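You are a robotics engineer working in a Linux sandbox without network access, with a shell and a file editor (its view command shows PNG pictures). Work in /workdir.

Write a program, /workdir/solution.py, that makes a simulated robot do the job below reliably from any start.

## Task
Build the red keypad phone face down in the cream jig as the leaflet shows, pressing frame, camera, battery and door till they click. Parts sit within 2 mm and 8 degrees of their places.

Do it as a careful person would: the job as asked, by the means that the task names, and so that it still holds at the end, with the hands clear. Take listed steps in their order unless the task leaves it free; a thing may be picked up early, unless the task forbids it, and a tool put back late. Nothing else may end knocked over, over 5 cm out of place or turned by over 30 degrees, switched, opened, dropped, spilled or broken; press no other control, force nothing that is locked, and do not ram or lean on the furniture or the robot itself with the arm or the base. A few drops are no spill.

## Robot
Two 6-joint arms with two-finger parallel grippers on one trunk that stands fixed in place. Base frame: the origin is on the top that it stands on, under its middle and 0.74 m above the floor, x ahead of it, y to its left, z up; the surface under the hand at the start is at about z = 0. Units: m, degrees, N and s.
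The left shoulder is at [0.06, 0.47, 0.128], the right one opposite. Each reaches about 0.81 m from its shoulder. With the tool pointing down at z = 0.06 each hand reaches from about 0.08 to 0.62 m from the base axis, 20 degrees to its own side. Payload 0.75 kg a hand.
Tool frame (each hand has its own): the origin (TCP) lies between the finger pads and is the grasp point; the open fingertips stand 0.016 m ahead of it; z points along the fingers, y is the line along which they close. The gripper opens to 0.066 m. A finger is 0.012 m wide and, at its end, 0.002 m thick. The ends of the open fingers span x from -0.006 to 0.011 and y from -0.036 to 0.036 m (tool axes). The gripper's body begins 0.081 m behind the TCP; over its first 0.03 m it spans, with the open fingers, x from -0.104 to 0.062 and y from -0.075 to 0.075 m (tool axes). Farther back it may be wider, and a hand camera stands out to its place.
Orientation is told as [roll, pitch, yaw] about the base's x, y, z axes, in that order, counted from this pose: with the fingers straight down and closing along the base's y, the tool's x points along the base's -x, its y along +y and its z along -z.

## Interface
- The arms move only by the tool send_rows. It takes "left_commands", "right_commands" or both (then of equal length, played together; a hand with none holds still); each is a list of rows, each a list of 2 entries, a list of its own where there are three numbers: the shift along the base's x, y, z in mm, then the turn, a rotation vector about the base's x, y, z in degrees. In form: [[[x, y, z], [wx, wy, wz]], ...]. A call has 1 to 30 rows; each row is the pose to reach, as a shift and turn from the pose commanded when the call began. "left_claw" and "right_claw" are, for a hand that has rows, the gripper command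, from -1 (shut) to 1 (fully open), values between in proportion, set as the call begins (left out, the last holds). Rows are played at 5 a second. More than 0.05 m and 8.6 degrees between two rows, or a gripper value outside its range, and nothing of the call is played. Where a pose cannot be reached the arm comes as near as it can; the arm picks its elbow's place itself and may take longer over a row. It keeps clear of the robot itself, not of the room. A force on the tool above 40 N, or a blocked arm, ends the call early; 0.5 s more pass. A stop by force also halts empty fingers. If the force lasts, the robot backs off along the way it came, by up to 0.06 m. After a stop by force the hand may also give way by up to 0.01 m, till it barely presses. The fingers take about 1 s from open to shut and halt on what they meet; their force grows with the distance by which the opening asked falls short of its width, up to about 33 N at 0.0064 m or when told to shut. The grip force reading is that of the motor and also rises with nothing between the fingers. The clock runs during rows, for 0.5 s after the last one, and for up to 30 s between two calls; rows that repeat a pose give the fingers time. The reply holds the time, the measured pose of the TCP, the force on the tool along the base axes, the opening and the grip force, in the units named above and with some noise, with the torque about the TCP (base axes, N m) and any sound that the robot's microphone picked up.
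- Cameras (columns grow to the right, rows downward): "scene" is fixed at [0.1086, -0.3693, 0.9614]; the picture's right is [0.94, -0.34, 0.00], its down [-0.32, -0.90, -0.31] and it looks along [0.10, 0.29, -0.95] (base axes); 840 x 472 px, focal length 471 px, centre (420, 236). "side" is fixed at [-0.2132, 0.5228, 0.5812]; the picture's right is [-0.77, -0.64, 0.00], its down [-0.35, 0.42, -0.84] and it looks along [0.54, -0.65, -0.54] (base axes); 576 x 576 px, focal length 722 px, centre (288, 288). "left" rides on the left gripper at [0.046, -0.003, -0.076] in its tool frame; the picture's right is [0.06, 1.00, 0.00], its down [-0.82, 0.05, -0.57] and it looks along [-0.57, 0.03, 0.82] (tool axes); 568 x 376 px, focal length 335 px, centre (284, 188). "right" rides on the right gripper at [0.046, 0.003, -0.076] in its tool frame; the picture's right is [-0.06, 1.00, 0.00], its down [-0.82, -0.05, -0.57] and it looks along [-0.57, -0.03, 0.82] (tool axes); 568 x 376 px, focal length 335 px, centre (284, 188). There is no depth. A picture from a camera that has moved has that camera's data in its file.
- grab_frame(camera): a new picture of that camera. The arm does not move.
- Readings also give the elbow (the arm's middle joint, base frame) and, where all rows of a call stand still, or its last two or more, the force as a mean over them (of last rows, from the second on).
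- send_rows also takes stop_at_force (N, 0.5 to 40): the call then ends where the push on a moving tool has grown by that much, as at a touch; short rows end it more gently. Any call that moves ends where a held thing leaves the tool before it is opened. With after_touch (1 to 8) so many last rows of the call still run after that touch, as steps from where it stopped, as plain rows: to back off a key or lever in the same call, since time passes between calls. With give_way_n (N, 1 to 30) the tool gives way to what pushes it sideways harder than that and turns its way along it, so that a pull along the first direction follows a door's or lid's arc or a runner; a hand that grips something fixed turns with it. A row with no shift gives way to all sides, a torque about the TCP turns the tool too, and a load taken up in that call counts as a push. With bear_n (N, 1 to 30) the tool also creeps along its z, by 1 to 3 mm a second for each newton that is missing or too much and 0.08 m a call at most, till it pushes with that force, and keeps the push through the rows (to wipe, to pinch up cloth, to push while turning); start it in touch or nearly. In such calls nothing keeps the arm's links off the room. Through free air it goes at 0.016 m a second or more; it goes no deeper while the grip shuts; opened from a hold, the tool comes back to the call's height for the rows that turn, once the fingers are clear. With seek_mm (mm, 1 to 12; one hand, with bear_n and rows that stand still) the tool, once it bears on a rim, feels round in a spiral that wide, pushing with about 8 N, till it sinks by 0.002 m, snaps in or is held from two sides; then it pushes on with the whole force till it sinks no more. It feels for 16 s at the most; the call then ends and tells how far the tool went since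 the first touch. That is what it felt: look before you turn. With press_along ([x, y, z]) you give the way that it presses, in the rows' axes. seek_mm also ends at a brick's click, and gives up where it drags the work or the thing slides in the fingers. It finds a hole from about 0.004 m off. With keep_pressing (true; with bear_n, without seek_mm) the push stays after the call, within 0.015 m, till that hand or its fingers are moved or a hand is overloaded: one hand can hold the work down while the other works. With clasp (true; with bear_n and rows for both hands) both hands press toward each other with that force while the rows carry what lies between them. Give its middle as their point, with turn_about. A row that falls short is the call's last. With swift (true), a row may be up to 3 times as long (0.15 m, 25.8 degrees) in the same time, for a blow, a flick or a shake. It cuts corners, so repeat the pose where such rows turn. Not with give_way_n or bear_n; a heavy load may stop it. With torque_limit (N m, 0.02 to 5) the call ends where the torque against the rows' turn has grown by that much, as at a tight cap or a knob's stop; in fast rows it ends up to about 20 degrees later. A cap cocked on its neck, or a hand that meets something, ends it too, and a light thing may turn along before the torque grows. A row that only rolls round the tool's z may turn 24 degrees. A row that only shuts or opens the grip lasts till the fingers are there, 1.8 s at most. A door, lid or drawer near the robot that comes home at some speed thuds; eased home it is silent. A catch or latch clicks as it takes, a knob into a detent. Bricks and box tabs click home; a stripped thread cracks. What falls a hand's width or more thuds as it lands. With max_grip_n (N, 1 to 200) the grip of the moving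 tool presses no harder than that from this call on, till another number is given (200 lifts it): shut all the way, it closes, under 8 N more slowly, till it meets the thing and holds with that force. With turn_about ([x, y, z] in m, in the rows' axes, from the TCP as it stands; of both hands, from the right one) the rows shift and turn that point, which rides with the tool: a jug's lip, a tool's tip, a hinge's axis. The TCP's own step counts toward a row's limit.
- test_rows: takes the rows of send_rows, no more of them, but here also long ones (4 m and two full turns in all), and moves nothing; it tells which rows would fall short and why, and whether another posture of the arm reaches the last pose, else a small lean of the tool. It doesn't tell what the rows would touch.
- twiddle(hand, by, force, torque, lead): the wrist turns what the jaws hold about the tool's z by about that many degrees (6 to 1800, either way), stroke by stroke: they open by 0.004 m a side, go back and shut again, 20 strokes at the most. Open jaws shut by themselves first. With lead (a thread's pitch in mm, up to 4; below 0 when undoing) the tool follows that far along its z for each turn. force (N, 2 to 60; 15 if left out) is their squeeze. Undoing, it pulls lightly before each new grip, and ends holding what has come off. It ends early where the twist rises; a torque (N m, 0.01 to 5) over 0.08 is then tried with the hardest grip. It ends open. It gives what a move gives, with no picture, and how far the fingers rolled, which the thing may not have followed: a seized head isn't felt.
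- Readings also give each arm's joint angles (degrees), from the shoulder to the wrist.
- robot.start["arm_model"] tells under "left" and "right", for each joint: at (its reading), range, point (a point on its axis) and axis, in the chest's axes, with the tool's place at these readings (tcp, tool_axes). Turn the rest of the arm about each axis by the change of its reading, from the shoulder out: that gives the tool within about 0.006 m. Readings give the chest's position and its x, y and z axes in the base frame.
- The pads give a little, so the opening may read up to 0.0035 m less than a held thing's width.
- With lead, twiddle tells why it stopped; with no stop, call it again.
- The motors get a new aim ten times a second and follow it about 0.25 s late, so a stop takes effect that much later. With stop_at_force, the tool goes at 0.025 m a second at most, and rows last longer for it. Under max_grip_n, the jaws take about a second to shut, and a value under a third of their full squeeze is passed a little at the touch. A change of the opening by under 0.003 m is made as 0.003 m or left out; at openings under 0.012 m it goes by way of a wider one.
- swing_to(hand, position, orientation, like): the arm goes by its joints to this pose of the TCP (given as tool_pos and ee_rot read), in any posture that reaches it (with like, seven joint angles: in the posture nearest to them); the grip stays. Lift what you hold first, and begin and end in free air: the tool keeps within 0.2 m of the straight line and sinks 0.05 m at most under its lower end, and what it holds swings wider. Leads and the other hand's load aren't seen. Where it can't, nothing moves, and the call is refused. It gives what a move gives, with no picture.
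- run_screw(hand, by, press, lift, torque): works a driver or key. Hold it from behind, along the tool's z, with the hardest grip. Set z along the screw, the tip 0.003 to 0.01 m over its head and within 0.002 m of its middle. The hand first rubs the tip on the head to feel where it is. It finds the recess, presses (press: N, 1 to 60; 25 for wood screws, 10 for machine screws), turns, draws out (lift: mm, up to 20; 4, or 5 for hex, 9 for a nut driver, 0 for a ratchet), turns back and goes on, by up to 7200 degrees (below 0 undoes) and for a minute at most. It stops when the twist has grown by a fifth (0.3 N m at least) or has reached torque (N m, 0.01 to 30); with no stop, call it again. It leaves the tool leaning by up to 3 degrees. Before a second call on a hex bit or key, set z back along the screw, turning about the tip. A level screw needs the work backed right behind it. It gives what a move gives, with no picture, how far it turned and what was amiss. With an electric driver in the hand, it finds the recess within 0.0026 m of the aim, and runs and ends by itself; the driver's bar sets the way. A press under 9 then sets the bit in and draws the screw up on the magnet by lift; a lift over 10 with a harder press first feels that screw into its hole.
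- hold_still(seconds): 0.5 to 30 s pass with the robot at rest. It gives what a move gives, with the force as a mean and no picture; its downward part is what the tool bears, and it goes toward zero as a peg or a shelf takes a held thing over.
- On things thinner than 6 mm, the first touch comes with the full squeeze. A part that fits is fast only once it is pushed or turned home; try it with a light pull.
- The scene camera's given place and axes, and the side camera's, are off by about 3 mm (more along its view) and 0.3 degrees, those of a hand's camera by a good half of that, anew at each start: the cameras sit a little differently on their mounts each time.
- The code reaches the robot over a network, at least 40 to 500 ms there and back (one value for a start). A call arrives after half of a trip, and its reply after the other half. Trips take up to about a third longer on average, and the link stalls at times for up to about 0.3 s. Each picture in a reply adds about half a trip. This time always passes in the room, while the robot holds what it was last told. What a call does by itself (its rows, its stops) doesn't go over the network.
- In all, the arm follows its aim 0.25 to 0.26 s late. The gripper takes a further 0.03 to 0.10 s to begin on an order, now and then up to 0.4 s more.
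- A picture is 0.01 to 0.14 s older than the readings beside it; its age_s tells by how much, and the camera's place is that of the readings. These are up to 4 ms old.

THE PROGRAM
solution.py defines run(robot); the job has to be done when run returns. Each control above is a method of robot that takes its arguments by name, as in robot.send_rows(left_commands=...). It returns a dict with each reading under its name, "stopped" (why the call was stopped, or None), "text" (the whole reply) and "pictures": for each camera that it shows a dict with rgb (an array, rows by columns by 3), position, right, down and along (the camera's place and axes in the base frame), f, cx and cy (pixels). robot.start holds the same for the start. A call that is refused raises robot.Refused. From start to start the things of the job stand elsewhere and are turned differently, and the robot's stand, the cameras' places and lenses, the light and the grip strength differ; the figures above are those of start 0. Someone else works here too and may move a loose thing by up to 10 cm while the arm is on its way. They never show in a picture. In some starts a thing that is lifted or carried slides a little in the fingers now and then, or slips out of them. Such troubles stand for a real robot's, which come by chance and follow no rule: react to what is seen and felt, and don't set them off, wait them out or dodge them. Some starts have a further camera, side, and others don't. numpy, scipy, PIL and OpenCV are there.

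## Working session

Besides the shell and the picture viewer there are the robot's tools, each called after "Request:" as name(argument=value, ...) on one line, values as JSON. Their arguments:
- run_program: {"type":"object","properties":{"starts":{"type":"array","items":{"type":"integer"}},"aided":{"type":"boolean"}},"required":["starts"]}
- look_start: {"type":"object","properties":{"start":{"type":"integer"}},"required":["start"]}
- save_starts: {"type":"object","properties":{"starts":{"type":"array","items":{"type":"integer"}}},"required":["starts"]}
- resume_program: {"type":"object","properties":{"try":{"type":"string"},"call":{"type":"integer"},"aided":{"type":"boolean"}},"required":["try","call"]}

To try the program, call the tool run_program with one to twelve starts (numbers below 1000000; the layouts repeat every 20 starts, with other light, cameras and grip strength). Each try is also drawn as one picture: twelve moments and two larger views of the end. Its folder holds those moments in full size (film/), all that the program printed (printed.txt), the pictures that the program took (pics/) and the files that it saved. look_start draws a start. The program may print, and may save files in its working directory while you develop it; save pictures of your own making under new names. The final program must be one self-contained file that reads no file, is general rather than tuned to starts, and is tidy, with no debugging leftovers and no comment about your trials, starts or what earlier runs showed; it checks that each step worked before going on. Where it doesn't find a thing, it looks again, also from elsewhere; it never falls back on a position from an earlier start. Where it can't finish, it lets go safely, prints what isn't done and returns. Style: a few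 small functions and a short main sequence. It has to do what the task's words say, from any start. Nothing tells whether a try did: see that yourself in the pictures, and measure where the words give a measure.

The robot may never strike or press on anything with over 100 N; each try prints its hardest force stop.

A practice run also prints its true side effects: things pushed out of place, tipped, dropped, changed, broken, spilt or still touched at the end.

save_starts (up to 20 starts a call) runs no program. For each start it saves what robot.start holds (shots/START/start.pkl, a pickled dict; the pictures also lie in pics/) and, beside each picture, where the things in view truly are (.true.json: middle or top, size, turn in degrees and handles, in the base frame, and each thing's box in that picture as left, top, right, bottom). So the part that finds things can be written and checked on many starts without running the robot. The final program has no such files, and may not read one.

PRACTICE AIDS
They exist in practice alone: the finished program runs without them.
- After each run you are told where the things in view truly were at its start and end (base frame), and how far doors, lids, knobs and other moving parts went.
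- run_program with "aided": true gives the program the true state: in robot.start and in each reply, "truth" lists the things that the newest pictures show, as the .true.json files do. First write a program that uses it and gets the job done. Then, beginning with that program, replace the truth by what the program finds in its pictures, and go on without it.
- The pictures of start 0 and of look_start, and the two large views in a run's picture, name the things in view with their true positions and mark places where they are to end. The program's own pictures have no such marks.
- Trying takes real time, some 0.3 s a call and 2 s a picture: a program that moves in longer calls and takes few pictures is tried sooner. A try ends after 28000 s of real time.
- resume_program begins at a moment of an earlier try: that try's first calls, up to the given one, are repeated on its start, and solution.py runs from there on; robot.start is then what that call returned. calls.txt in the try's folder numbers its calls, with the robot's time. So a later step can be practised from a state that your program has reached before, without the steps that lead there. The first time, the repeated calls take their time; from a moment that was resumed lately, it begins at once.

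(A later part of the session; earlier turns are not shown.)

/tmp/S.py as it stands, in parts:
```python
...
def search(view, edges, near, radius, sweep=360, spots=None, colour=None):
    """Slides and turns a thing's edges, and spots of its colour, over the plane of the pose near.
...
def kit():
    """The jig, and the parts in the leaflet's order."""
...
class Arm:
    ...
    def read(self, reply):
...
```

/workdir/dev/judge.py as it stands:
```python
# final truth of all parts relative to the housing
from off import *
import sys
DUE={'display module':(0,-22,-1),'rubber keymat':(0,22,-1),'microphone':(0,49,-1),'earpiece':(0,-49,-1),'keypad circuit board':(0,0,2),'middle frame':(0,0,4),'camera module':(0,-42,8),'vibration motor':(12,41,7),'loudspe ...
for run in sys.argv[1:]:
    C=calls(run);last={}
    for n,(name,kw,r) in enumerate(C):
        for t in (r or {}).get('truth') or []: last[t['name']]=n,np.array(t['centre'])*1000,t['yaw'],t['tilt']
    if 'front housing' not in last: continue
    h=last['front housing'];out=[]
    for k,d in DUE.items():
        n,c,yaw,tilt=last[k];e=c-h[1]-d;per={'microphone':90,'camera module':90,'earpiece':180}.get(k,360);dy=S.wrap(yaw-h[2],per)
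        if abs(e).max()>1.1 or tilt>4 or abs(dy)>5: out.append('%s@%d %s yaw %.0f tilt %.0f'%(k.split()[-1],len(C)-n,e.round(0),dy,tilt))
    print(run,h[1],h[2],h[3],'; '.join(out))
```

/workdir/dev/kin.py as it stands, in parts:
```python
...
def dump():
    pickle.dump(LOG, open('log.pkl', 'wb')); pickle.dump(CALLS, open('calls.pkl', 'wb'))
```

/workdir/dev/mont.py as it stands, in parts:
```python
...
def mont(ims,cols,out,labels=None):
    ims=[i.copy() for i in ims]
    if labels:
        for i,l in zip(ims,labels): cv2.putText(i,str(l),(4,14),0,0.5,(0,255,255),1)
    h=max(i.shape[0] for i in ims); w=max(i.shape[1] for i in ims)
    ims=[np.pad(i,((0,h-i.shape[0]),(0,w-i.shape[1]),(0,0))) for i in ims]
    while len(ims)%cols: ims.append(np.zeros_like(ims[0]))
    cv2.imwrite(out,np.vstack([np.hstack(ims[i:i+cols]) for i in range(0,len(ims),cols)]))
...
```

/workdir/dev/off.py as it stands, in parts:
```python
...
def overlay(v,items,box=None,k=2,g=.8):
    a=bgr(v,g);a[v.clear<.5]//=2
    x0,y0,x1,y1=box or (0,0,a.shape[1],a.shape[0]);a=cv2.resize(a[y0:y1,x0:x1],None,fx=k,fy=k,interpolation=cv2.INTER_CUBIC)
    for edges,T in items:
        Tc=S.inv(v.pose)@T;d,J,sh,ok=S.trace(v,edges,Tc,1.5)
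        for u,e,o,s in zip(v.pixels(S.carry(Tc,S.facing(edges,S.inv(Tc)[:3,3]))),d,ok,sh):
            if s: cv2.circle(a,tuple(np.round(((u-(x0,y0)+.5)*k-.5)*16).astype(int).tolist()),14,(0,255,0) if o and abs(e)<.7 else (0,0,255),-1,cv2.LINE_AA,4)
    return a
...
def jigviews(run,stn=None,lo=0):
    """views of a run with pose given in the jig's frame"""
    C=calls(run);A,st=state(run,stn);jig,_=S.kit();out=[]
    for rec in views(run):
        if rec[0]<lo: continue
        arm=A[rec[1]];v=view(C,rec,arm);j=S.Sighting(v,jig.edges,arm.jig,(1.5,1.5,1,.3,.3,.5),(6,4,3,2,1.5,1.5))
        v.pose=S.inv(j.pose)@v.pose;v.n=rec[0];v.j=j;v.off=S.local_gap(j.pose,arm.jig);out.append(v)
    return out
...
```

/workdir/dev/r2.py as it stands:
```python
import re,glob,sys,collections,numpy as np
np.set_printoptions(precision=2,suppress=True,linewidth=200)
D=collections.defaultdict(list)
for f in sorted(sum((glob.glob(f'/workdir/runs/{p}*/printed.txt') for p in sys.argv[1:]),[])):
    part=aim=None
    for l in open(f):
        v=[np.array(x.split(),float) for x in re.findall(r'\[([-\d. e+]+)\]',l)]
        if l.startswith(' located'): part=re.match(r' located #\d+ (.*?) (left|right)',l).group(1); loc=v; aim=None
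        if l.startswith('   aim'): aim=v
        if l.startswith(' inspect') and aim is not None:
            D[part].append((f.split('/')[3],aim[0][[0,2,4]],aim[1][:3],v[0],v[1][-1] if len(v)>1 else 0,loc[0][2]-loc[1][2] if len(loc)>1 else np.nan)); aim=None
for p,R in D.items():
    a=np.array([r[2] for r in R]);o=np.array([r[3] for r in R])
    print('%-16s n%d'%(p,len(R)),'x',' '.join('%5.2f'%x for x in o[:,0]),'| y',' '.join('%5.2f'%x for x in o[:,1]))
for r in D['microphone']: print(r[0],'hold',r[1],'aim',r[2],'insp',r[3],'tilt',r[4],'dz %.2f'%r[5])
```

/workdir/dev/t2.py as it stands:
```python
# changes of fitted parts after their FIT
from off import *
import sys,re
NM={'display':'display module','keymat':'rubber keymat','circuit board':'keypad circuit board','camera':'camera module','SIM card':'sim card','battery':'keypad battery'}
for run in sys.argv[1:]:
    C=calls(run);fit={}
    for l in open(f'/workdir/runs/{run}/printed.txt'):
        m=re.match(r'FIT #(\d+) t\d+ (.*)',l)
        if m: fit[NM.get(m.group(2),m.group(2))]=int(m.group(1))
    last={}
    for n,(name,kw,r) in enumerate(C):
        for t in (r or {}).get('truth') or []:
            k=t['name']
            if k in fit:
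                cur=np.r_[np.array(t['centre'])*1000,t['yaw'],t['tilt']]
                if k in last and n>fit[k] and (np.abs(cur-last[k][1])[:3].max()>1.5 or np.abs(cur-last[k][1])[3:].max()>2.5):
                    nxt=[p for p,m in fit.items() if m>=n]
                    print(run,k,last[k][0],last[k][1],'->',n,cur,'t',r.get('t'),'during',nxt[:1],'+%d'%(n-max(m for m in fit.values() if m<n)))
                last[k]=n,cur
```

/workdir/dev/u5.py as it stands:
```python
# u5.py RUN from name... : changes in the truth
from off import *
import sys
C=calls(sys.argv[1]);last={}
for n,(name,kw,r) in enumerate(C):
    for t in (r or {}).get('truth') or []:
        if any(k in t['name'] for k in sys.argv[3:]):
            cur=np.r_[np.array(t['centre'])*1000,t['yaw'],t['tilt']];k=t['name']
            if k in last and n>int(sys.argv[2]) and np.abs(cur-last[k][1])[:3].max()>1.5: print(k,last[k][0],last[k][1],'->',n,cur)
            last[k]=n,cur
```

```bash
cd /workdir/dev; python judge.py $(ls ../runs | grep -E "^044"); for s in 31 39 33 22; do echo == $s; grep -E "Setback|Stopped|built|REFUSED|Trace|left the tool|^calls" ../runs/044_start$s/printed.txt | cut -c1-140; grep -E "FIT|RECHECK|ORBIT" ../runs/044_start$s/printed.txt | awk '{printf "%s%s ", substr($1,1,1), $2}'; echo; done; python t2.py $(ls ../runs | grep -E "^044") | cut -c1-170 | head -30; python r2.py 044 | head -13
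```

```text
044_start22 [260.  10.  16.] -90.0 0 card@1 [0. 0. 0.] yaw 1 tilt 180
044_start31 [260. -40.  16.] -90.0 0 
044_start33 [260.  10.  16.] -90.0 0 motor@1 [-1. -1.  1.] yaw 1 tilt 14
044_start39 [260.  10.  16.] -90.0 0 
== 31
The phone is built.
calls 610 sim 1069.7 real 1093 cpu 59 fitted 13                                                                                             
F#76 F#117 F#150 F#185 F#225 R#228 R#231 R#234 F#300 F#351 F#383 F#420 F#455 F#497 F#538 R#541 R#544 F#589 O#589 
== 39
The phone is built.
calls 626 sim 981.6 real 1001 cpu 51 fitted 13                                                                                              
F#91 F#121 F#156 F#218 F#251 R#254 R#257 R#260 F#317 F#359 F#391 F#436 F#470 F#513 F#547 R#550 R#553 F#605 O#605 
== 33
   ! #58 send_rows stopped in row 11 (left hand): the held thing left the tool; the commanded pose is now the measured one ['stopped in row 
Setback with the front housing: stopped in row 11 (left hand): the held thing left the tool; the commanded pose is now the measured one
The phone is built.
calls 1000 sim 1550.8 real 1779 cpu 64 fitted 13                                                                                            
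F#113 F#160 F#195 F#242 F#274 R#277 R#280 R#283 F#337 F#389 F#427 F#467 F#502 F#533 F#572 R#575 R#578 F#979 O#979 
== 22
   ! #132 send_rows stopped in row 12 (left hand): the held thing left the tool; the commanded pose is now the measured one ['stopped in row
Setback with the keymat: stopped in row 12 (left hand): the held thing left the tool; the commanded pose is now the measured one
   ! #274 send_rows stopped in row 5 (left hand): the held thing left the tool; the commanded pose is now the measured one ['stopped in row 
Setback with the circuit board: stopped in row 5 (left hand): the held thing left the tool; the commanded pose is now the measured one
   ! #484 send_rows stopped in row 11 (right hand): the held thing left the tool; the commanded pose is now the measured one ['stopped in ro
Setback with the SIM card: stopped in row 11 (right hand): the held thing left the tool; the commanded pose is now the measured one
Setback with the SIM card: the hand does not come to rest over the seat
The phone is built.
calls 774 sim 1383.2 real 1401 cpu 82 fitted 13                                                                                             
F#80 F#121 F#165 F#219 F#254 R#257 R#260 R#263 F#324 F#374 F#404 F#437 F#473 F#656 F#697 R#700 R#703 F#753 O#753 
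044_start33 display module 401 [259. -13.  15. -90.   0.] -> 402 [260. -11.  15. -90.   0.] t 645.6 during ['camera module'] +13
044_start33 keypad circuit board 401 [260.   9.  18. -90.   0.] -> 402 [260.  11.  18. -90.   0.] t 645.6 during ['camera module'] +13
044_start33 front housing 776 [260.  11.  16. -90.   0.] -> 777 [259.  11.  28. -90.   0.] t 1210.5 during ['battery door'] +205
044_start33 rubber keymat 776 [260.  33.  15. -90.   0.] -> 777 [260.  34.  27. -90.   0.] t 1210.5 during ['battery door'] +205
044_start33 display module 776 [260. -11.  15. -90.   0.] -> 777 [259. -10.  27. -90.   0.] t 1210.5 during ['battery door'] +205
044_start33 earpiece 776 [260. -38.  15. -90.   0.] -> 777 [259. -37.  26. -90.   0.] t 1210.5 during ['battery door'] +205
044_start33 keypad circuit board 776 [259.  11.  18. -90.   0.] -> 777 [259.  12.  30. -90.   0.] t 1210.5 during ['battery door'] +205
044_start33 loudspeaker 776 [250.  51.  24. -90.   0.] -> 777 [250.  52.  36. -91.   0.] t 1210.5 during ['battery door'] +205
044_start33 vibration motor 776 [272.  51.  23. -91.   0.] -> 777 [272.  52.  35. -92.   0.] t 1210.5 during ['battery door'] +205
044_start33 sim card 776 [259.  10.  22. -90.   0.] -> 777 [259.  11.  34. -90.   0.] t 1210.5 during ['battery door'] +205
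044_start33 middle frame 776 [260.  11.  20. -90.   0.] -> 777 [259.  11.  32. -90.   0.] t 1210.5 during ['battery door'] +205
044_start33 camera module 776 [260. -31.  24. -89.   0.] -> 777 [259. -31.  36. -90.   0.] t 1210.5 during ['battery door'] +205
044_start33 keypad battery 776 [260.  11.  25. -90.   0.] -> 777 [259.  11.  37. -90.   0.] t 1210.5 during ['battery door'] +205
044_start33 front housing 777 [259.  11.  28. -90.   0.] -> 778 [258.   8.  32. -90.   0.] t 1211.5 during ['battery door'] +206
044_start33 rubber keymat 777 [260.  34.  27. -90.   0.] -> 778 [259.  30.  31. -90.   0.] t 1211.5 during ['battery door'] +206
044_start33 display module 777 [259. -10.  27. -90.   0.] -> 778 [258. -14.  31. -90.   0.] t 1211.5 during ['battery door'] +206
044_start33 earpiece 777 [259. -37.  26. -90.   0.] -> 778 [258. -41.  30. -90.   0.] t 1211.5 during ['battery door'] +206
044_start33 keypad circuit board 777 [259.  12.  30. -90.   0.] -> 778 [258.   8.  34. -90.   0.] t 1211.5 during ['battery door'] +206
044_start33 loudspeaker 777 [250.  52.  36. -91.   0.] -> 778 [249.  49.  40. -91.   0.] t 1211.5 during ['battery door'] +206
044_start33 vibration motor 777 [272.  52.  35. -92.   0.] -> 778 [271.  48.  39. -91.   0.] t 1211.5 during ['battery door'] +206
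044_start33 sim card 777 [259.  11.  34. -90.   0.] -> 778 [258.   7.  38. -90.   0.] t 1211.5 during ['battery door'] +206
044_start33 middle frame 777 [259.  11.  32. -90.   0.] -> 778 [258.   8.  36. -90.   0.] t 1211.5 during ['battery door'] +206
044_start33 camera module 777 [259. -31.  36. -90.   0.] -> 778 [258. -34.  40. -89.   0.] t 1211.5 during ['battery door'] +206
044_start33 keypad battery 777 [259.  11.  37. -90.   0.] -> 778 [258.   8.  41. -90.   0.] t 1211.5 during ['battery door'] +206
044_start33 front housing 779 [258.   8.  32. -90.   0.] -> 780 [260.   6.  29. -90.   1.] t 1213.5 during ['battery door'] +208
044_start33 rubber keymat 779 [259.  30.  31. -90.   0.] -> 780 [260.  28.  28. -90.   1.] t 1213.5 during ['battery door'] +208
044_start33 display module 779 [258. -14.  31. -90.   0.] -> 780 [260. -16.  28. -90.   1.] t 1213.5 during ['battery door'] +208
044_start33 earpiece 779 [258. -41.  30. -90.   0.] -> 780 [260. -43.  28. -90.   0.] t 1213.5 during ['battery door'] +208
044_start33 keypad circuit board 779 [258.   8.  34. -90.   0.] -> 780 [260.   6.  31. -90.   1.] t 1213.5 during ['battery door'] +208
044_start33 loudspeaker 779 [249.  49.  40. -91.   0.] -> 780 [251.  47.  36. -91.   1.] t 1213.5 during ['battery door'] +208
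front housing    n4 x  0.17 -0.20 -0.10  0.17 | y -0.07  0.18  0.12 -0.27
display          n4 x  0.45  0.50 -0.02  0.22 | y  0.19  0.03  0.04  0.02
microphone       n4 x  0.07 -0.24 -0.14 -0.49 | y  0.07  0.11  0.06 -0.11
earpiece         n4 x  0.48  0.18  0.08  0.06 | y  0.08  0.09  0.00 -0.19
circuit board    n4 x -0.61 -0.89 -0.92 -1.10 | y  0.04 -0.08  0.02 -0.14
middle frame     n4 x -0.14 -0.32  0.02 -0.24 | y  0.05 -0.08  0.06 -0.27
camera           n4 x  0.15  0.26  0.04  0.56 | y  0.17  0.03  0.30 -0.27
vibration motor  n4 x  0.18 -0.33  0.22  0.21 | y  0.47  0.24  0.21  0.32
loudspeaker      n4 x -0.10 -0.36  0.29  0.13 | y  0.03 -0.02 -0.22  0.31
SIM card         n4 x -0.25 -0.45 -0.34 -0.50 | y  0.14  0.10 -0.03  0.19
battery          n4 x -0.20 -0.39 -0.42 -0.42 | y  0.19  0.00 -0.16 -0.23
battery door     n6 x  1.34 -2.50 -1.14 -0.61  0.28 -2.54 | y  0.01  0.09  0.20 -0.23 -0.17  0.09
keymat           n3 x  0.13 -0.04  0.19 | y -0.23  0.07 -0.05Exception ignored on flushing sys.stdout:
BrokenPipeError: [Errno 32] Broken pipe
```

```bash
cd /workdir/dev; awk '/RECHECK #578/{f=1} f{print}' ../runs/044_start33/printed.txt | grep -v -E "settle True|heard" | sed 's/  */ /g; s/\[ /[/g; s/\. / /g' | cut -c1-190 | head -60
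```

```text
RECHECK #578 loudspeaker
 rec #582 battery door 0.88 [429.78 -11.9 1.98 0.24 1.25 -87.52]
 rec #584 battery door 1.00 [430.13 -11.64 1.08 0.18 0.14 -88.02]
 tri 0.81 [430.13 -12.1 1.13 0.63 0.81 -87.83]
 located #584 battery door left [430.13 -12.1 1.13 -87.83] true [426 -10 0 8 -88 0.]
 settle False 8 calls [-0.41 -0.59 -1.42 -0.21 0.17 -0.2 ]
 picked #607 width 47.3 force 12.0 hold [-0.25 0 -1.28 0 14.9 0 ]
 aim #609 0.91 hold [0.24 0.06 -1.53 0.3 15.38 0.29] on seat [-0.54 -2.26 17.33 0.22 0.6 -0.09] base [0.58 -0.42 0.14] true [257 13 38 47 -90 0.]
 settle False 12 calls [-0.4 -0.19 0.34 -0.06 0.18 0.33]
 aim #624 0.89 hold [0.33 0.07 -1.49 0.39 15.16 0.31] on seat [-0.32 -0.33 7.27 -0.08 -0 0.31] base [0.58 -0.42 0.14] true [259 12 28 37 -90 0.]
 aim #627 0.89 hold [0.32 0.08 -1.47 0.35 15.17 0.31] on seat [-0.03 0.24 7.58 0.13 -0.13 -0.08] base [0.58 -0.42 0.14] true [260 12 28 37 -90 0.]
 inspect #632 miss 1.14 0.97 0.97 [-1.14 0.2 -0.04] true [260 12 23 31 -90 0.]
 press #647 height 0.99 F 28
 inspect #649 miss 2.44 0.73 0.96 [-2.44 0.21 0.37] true [260 13 21 29 -90 0.]
 drag [-0.21 -2.44] 11 [-0.32 -1.23 -0.07]
 press #673 height -0.04 F 28
 inspect #675 miss 3.17 0.69 0.96 [-3.17 -0.13 0.31] true [259 14 21 29 -90 0.]
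 press #688 height 0.21 F 28
 inspect #690 miss 3.36 0.65 0.96 [-3.36 -0.11 0.26] true [259 14 21 29 -90 0.]
 drag [0.12 -3.36] 12 [-0.49 -3.21 0.06]
 press #714 height 0.09 F 28
 inspect #716 miss 2.29 0.74 0.93 [-2.29 -0.47 0.14] true [259 13 21 30 -90 0.]
 press #731 height -0.15 F 28
 inspect #733 miss 2.03 0.68 0.93 [-2.03 -0.26 0.11] true [259 13 21 30 -90 0.]
 drag [0.26 -2.03] 11 [-0.24 -3.86 -0.14]
 press #757 height 0.37 F 28
 inspect #759 miss 2.28 0.76 0.91 [-2.28 -0.47 0.12] true [259 13 21 29 -90 0.]
 rec #761 battery door 0.88 [263.21 12.73 23.82 0.08 -0.19 -89.7 ]
 rec #763 battery door 0.96 [262.92 10.76 22.05 0.09 0.17 -89.76]
 tri 0.87 [262.92 11.1 22.35 0.12 -0.06 -89.76]
 located #763 battery door left [262.92 11.1 22.35 -89.76] true [259 13 21 29 -90 0.]
 settle False 8 calls [-0.75 -0.49 -0.7 -0.2 0.13 -0.17]
 picked #777 width 47.3 force 11.3 hold [1.51 0 -0.99 0 -0.31 0 ]
 aim #779 0.86 hold [1.12 0.06 -0.87 0.26 -0.19 0.17] on seat [0.4 -1.7 16.01 0.13 0.39 -0.2 ] base [0.58 -0.42 0.14] true [258 11 37 46 -90 0.]
 aim #795 0.86 hold [1.17 0.07 -0.91 0.36 -0.16 0.17] on seat [0.17 -0.21 7.25 0.07 0.15 0.19] base [0.58 -0.42 0.14] true [259 11 28 36 -90 0.]
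 inspect #799 miss 0.61 0.95 0.95 [-0.61 -0.23 0.19] true [259 11 21 32 -90 1.]
 press #813 height 1.34 F 28
 inspect #816 miss 0.76 1.00 0.99 [-0.76 -0.27 0.22] true [259 12 21 32 -90 1.]
 drag [0.27 -0.76] 11 [0.46 -2.38 0.43]
 press #843 height 1.28 F 28
 inspect #845 miss 1.12 0.97 0.97 [-1.12 -0.34 0.12] true [259 12 21 32 -90 1.]
 press #859 height -0.18 F 28
 inspect #861 miss 2.83 0.71 0.95 [-2.83 -0.28 0.14] true [259 13 21 29 -90 0.]
 drag [0.29 -2.83] 12 [-0.62 -4.94 0.12]
 press #887 height 0.30 F 28
 inspect #890 miss 2.68 0.74 0.99 [-2.68 -0.32 0.04] true [259 13 21 29 -90 0.]
 press #904 height 0.12 F 28
 inspect #906 miss 2.67 0.76 0.95 [-2.67 -0.39 0.14] true [259 13 21 29 -90 0.]
 drag [0.39 -2.67] 12 [-0.34 -5.51 -0.01]
 press #932 height 0.06 F 28
 inspect #935 miss 2.60 0.74 0.96 [-2.6 -0.37 0.12] true [259 13 21 29 -90 0.]
 rec #937 battery door 0.87 [262.64 13.17 23.2 -0.05 -0.57 -89.87]
 rec #939 battery door 0.89 [262.71 11.37 22.18 -0.01 0.19 -89.76]
 tri 0.87 [262.71 11.84 22.38 -0.1 -0.33 -89.78]
 located #939 battery door left [262.71 11.84 22.38 -89.78] true [259 13 21 29 -90 0.]
 picked #951 width 47.3 force 12.8 hold [-0.08 -0 -1.88 0 -0.14 0 ]
 aim #953 0.84 hold [0.4 0.06 -1.87 -0.17 0.03 0.06] on seat [3.43 -0.11 22.81 -0.18 -0.06 -0.32] base [0.58 -0.42 0.14] true [259 7 44 52 -90 0.]
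 aim #964 0.85 hold [0.55 0.06 -1.98 0.1 -0.02 0.08] on seat [0.18 -0.2 6.41 0.15 0.02 -0.12] base [0.58 -0.42 0.14] true [259 11 27 36 -90 0.]
 inspect #968 miss 0.29 0.97 0.97 [0.28 -0.17 -0.07] true [259 11 23 31 -90 0.]
 press #977 height 0.33 F 12
```

```bash
cd /workdir/dev; awk '/FIT #473/{f=1} f{print} /FIT #656/{exit}' ../runs/044_start22/printed.txt | grep -v -E "settle True|heard" | sed 's/  */ /g; s/\[ /[/g; s/\. / /g' | cut -c1-190 | head -50; python u5.py 044_start22 100 keymat "circuit board" sim | cut -c1-130 | head -40
```

```text
FIT #473 t852 loudspeaker
 rec #475 SIM card 1.00 [250.9 -284.83 16.07 -0.51 0.24 -65.09]
 rec #477 SIM card 0.98 [250.48 -285.12 17.04 -0.34 -0.45 -65.44]
 tri 1.00 [250.47 -285.08 16.95 -0.94 -0.65 -65.42]
 located #477 SIM card right [250.47 -285.08 16.95 -65.42] true [251 -282 16 17 -65 0.]
 picked #483 width 14.4 force 7.2 hold [0.53 0 0.85 0 0.25 180 ]
 ! #484 send_rows stopped in row 11 (right hand): the held thing left the tool; the commanded pose is now the measured one ['stopped in row 11 (right hand): the held thing left the tool; the
Setback with the SIM card: stopped in row 11 (right hand): the held thing left the tool; the commanded pose is now the measured one
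 rec #491 SIM card None None
 rec #497 SIM card 0.67 [264.09 -113.64 -0.34 0.22 0.13 -125.53]
 rec #499 SIM card 0.67 [264.19 -115.43 0.81 0.28 -0.42 -125.39]
 tri 0.67 [264.08 -115.54 1.39 2 -1.18 -125.36]
 located #499 SIM card right [264.08 -115.54 1.39 -125.36] true [264 -111 0 1 -125 180.]
 picked #505 width 14.4 force 7.0 hold [0.6 -0 0.59 0 -0.03 180 ]
 aim #507 0.44 hold [1.44 0.05 0.57 -0.01 -0.55 179.92] on seat [0.06 -3.39 9.85 -0.23 -0.67 0.36] base [0.48 -0.4 0.02] true [256 10 30 31 -90 180.]
 aim #521 0.44 hold [1.53 0.08 0.52 0 -0.99 179.91] on seat [-1.16 0.23 3.93 0.27 0.05 0.06] base [0.53 -0.4 0.02] true [260 11 24 26 -90 179.]
 aim #527 0.44 hold [1.68 0.09 0.59 0.01 0.72 179.93] on seat [-0.43 0.12 3.23 0.23 1.64 0.25] base [0.57 -0.4 0.02] true [260 10 24 25 -90 179.]
 aim #534 0.65 hold [-0.92 -0.02 1.42 0.02 11.28 -180 ] on seat [2.37 -0.14 3.66 0.03 10.66 0.1 ] base [0.6 -0.4 0.02] true [259 10 23 24 -90 179.]
 aim #541 0.47 hold [-4.57 0.08 -0.78 0.04 -7.09 179.96] on seat [4.34 0.11 2.66 -0.01 -18.16 -0.06] base [0.53 -0.37 -0.01] true [260 12 23 26 -90 174.]
 aim #547 0.50 hold [-9.6 0.13 -0.25 0.08 -16.18 179.81] on seat [4.72 -0.02 2.74 0.31 -9.15 -0.01] base [0.52 -0.34 0.01] true [260 16 23 29 -90 169.]
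 aim #553 0.42 hold [-0.82 0.1 -3.42 0.11 -28.9 179.92] on seat [-9.32 0.38 1.87 0.16 -12.93 0.13] base [0.5 -0.38 0.04] true [260 20 23 33 -90 160.]
 aim #564 0.53 hold [-2.02 0.07 -4.04 0.12 -40.6 179.95] on seat [0.85 0.09 1.33 0.01 -11.73 0.07] base [0.49 -0.39 0.04] true [260 9 23 35 -90 152.]
 settle False 12 calls [-0.75 -0.72 -0.03 0.08 -0.16 0.25]
 aim #577 0.43 hold [-1.08 0.07 -4.74 0.1 -40.86 179.92] on seat [-0.61 0.65 1.87 0.11 -0.07 0.19] base [0.48 -0.33 -0.01] true [260 9 22 38 -89 143.]
Setback with the SIM card: the hand does not come to rest over the seat
 rec #586 SIM card 0.67 [264.48 -113.56 0.34 -0.31 0.04 -125 ]
 rec #588 SIM card 0.67 [263.29 -113.13 0.95 -0.21 -0.46 -124.93]
 tri 0.67 [263.15 -113.33 1.69 -1.54 -1.05 -125.07]
 located #588 SIM card right [263.15 -113.33 1.69 -125.07] true [264 -110 0 1 -125 180.]
 picked #599 width 14.4 force 8.0 hold [0.8 -0 0.69 0 -0 180 ]
 aim #601 0.42 hold [0.81 0.01 0.65 -0 -0.56 179.96] on seat [2.48 -1.42 8.92 -0.21 -0.75 -0.06] base [0.53 -0.23 0.03] true [258 7 29 30 -90 180.]
 aim #605 0.44 hold [1.06 0.04 0.79 0 1.5 179.95] on seat [-0.78 -0.23 2.7 0.04 1.84 0.15] base [0.57 -0.16 0.04] true [260 10 23 24 -90 180.]
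 aim #612 0.43 hold [2.3 0.04 0.84 0.01 1.25 179.96] on seat [-1.31 0.02 2.65 0.02 0.01 -0.13] base [0.6 -0.12 0.02] true [260 10 23 24 -90 179.]
 aim #614 0.53 hold [-0.36 0.06 1.5 0.02 4.77 179.95] on seat [2.77 -0.38 3.91 -0.15 3.09 -0.17] base [0.63 -0.09 0.03] true [260 8 23 25 -90 179.]
 aim #623 0.62 hold [-3.39 0.19 4.03 -0.04 20.58 179.79] on seat [2.92 0.35 6.37 0.01 15.86 -0.19] base [0.63 -0.19 0.05] true [260 11 23 25 -90 177.]
 aim #629 0.42 hold [-0.11 0.26 3.26 -0.02 3.4 179.79] on seat [-3.17 -0.39 6.17 0.09 -15.33 0.13] base [0.52 -0.27 0.04] true [260 13 22 28 -90 169.]
 aim #633 0.42 hold [0.06 0.3 3.37 -0.02 5.16 179.73] on seat [-0.4 0.25 5.15 -0.02 1.78 -0.13] base [0.47 -0.34 0.08] true [260 11 23 25 -90 176.]
 aim #641 0.39 hold [0.05 0.3 3.44 -0.05 6.2 179.65] on seat [0.06 -0.2 6.59 -0.07 0.7 0.05] base [0.41 -0.38 0.08] true [260 10 25 26 -90 178.]
 inspect #646 miss 0.25 0.67 0.67 [-0.25 0.14 0.44] true [260 10 21 22 -89 180.]
 press #654 height -0.40 F 3
 inspect #656 miss 0.25 0.67 0.67 [-0.15 0.16 0.45] true [260 10 21 22 -89 180.]
FIT #656 t1169 SIM card
rubber keymat 130 [386. 242.  18. -90.   2.] -> 131 [387. 241.  32. -90.   2.]
rubber keymat 131 [387. 241.  32. -90.   2.] -> 132 [257.  33.  17. -90.   3.]
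keypad circuit board 272 [465. 206.  18. -90.   1.] -> 273 [465. 206.  33. -90.   0.]
keypad circuit board 273 [465. 206.  33. -90.   0.] -> 274 [457. 190.  17. -89.   0.]
keypad circuit board 291 [456. 189.  17. -89.   0.] -> 292 [457. 189.  31. -90.   0.]
keypad circuit board 292 [457. 189.  31. -90.   0.] -> 293 [257.   9.  35. -90.   1.]
keypad circuit board 294 [257.   9.  34. -90.   1.] -> 295 [259.  10.  30. -90.   0.]
keypad circuit board 298 [260.   9.  30. -90.   0.] -> 299 [260.   9.  27. -90.   0.]
keypad circuit board 302 [261.  10.  28. -90.   0.] -> 303 [259.   9.  28. -90.   0.]
keypad circuit board 307 [260.  11.  28. -90.   0.] -> 308 [260.   9.  28. -90.   0.]
keypad circuit board 311 [260.  10.  28. -90.   0.] -> 312 [260.  10.  18. -90.   0.]
sim card 482 [ 251. -282.   17.  -65.    0.] -> 483 [ 252. -283.   28.  -65.    0.]
sim card 483 [ 252. -283.   28.  -65.    0.] -> 484 [ 264. -111.    0. -125.  180.]
sim card 504 [ 263. -111.    0. -125.  180.] -> 505 [ 264. -111.   13. -125.  180.]
sim card 505 [ 264. -111.   13. -125.  180.] -> 506 [257.  11.  32. -90. 180.]
sim card 507 [256.  10.  31. -90. 180.] -> 508 [259.  11.  28. -90. 180.]
sim card 510 [259.  10.  27. -90. 180.] -> 511 [261.  12.  25. -90. 179.]
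sim card 511 [261.  12.  25. -90. 179.] -> 512 [259.  12.  28. -90. 179.]
sim card 512 [259.  12.  28. -90. 179.] -> 513 [259.  10.  25. -90. 179.]
sim card 522 [260.  11.  24. -90. 179.] -> 523 [260.   9.  24. -90. 179.]
sim card 523 [260.   9.  24. -90. 179.] -> 524 [260.  11.  24. -90. 179.]
sim card 528 [261.   9.  25. -90. 179.] -> 529 [260.  10.  23. -90. 179.]
sim card 534 [259.  10.  24. -90. 179.] -> 535 [259.  12.  29. -90. 173.]
sim card 535 [259.  12.  29. -90. 173.] -> 536 [259.  12.  24. -90. 174.]
sim card 541 [260.  12.  24. -90. 174.] -> 542 [260.  17.  24. -90. 169.]
sim card 542 [260.  17.  24. -90. 169.] -> 543 [258.  16.  26. -90. 169.]
sim card 543 [258.  16.  26. -90. 169.] -> 544 [261.  16.  26. -90. 169.]
sim card 544 [261.  16.  26. -90. 169.] -> 545 [259.  16.  26. -90. 169.]
sim card 547 [260.  16.  26. -90. 169.] -> 548 [259.  23.  28. -90. 160.]
sim card 548 [259.  23.  28. -90. 160.] -> 549 [259.  21.  28. -90. 160.]
sim card 553 [260.  20.  28. -90. 160.] -> 554 [262.  12.  30. -90. 150.]
sim card 554 [262.  12.  30. -90. 150.] -> 555 [260.   9.  30. -90. 151.]
sim card 559 [259.  10.  30. -90. 151.] -> 560 [262.   9.  29. -90. 151.]
sim card 561 [261.  10.  29. -90. 151.] -> 562 [259.  11.  29. -90. 151.]
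sim card 562 [259.  11.  29. -90. 151.] -> 563 [260.   9.  29. -90. 152.]
sim card 564 [260.   9.  29. -90. 152.] -> 565 [260.  12.  33. -89. 141.]
sim card 566 [260.  11.  34. -89. 141.] -> 567 [265.   9.  30. -89. 143.]
sim card 567 [265.   9.  30. -89. 143.] -> 568 [262.   9.  30. -89. 143.]
sim card 568 [262.   9.  30. -89. 143.] -> 569 [258.   9.  31. -89. 143.]
sim card 569 [258.   9.  31. -89. 143.] -> 570 [261.   9.  32. -89. 143.]
```

```bash
cd /workdir/dev; cat > t6.py <<'EOF'
from u1 import *
VS=[]
for run in ['044_start31','044_start39','044_start33','044_start22']:
    n0=int(re.search(r'ORBIT #(\d+)',open(f'/workdir/runs/{run}/printed.txt').read()).group(1))
    vs=jigviews(run,None,n0+1);print(run,[(v.n,round(v.j.score,2),round(v.j.shown,2)) for v in vs]);VS.append(vs)
pickle.dump([[(v.image,v.clear,v.pose,v.focal,v.centre) for v in vs] for vs in VS],open('door_views.pkl','wb'))
jig,parts=S.kit();door=parts[-1];T=door.built
ims=[]
for v in VS[0][:6]:
    ims.append(overlay(v,[(door.edges,T)],None,1))
mont(ims,3,'a.png')
EOF
python t6.py
```

```text
044_start31 [(591, np.float64(0.88), np.float64(0.92)), (593, np.float64(0.88), np.float64(0.9)), (595, np.float64(0.66), np.float64(0.68)), (597, np.float64(0.61), np.float64(0.68)), (600, np.float64(0.81), np.float64(0.93)), (602, np.float64(0.99), np.float64(0.98)), (604, np.float64(0.59), np.float64(0.91)), (606, np.float64(0.99), np.float64(0.7)), (608, np.float64(0.97), np.float64(0.69))]
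044_start39 [(607, np.float64(0.83), np.float64(0.86)), (609, np.float64(0.81), np.float64(0.85)), (611, np.float64(0.62), np.float64(0.66)), (613, np.float64(0.61), np.float64(0.66)), (616, np.float64(0.79), np.float64(0.88)), (618, np.float64(0.97), np.float64(0.96)), (620, np.float64(0.57), np.float64(0.85)), (622, np.float64(0.99), np.float64(0.69)), (624, np.float64(0.98), np.float64(0.69))]
044_start33 [(981, np.float64(0.84), np.float64(0.9)), (983, np.float64(0.62), np.float64(0.68)), (985, np.float64(0.85), np.float64(0.92)), (987, np.float64(0.92), np.float64(0.91)), (990, np.float64(0.61), np.float64(0.67)), (992, np.float64(0.96), np.float64(0.97)), (994, np.float64(0.61), np.float64(0.94)), (996, np.float64(0.98), np.float64(0.69)), (998, np.float64(0.96), np.float64(0.68))]
044_start22 [(755, np.float64(0.85), np.float64(0.9)), (757, np.float64(0.58), np.float64(0.66)), (759, np.float64(0.86), np.float64(0.91)), (761, np.float64(0.84), np.float64(0.92)), (764, np.float64(0.6), np.float64(0.67)), (766, np.float64(0.99), np.float64(0.95)), (768, np.float64(0.59), np.float64(0.9)), (770, np.float64(1.0), np.float64(0.69)), (772, np.float64(0.99), np.float64(0.69))]
```

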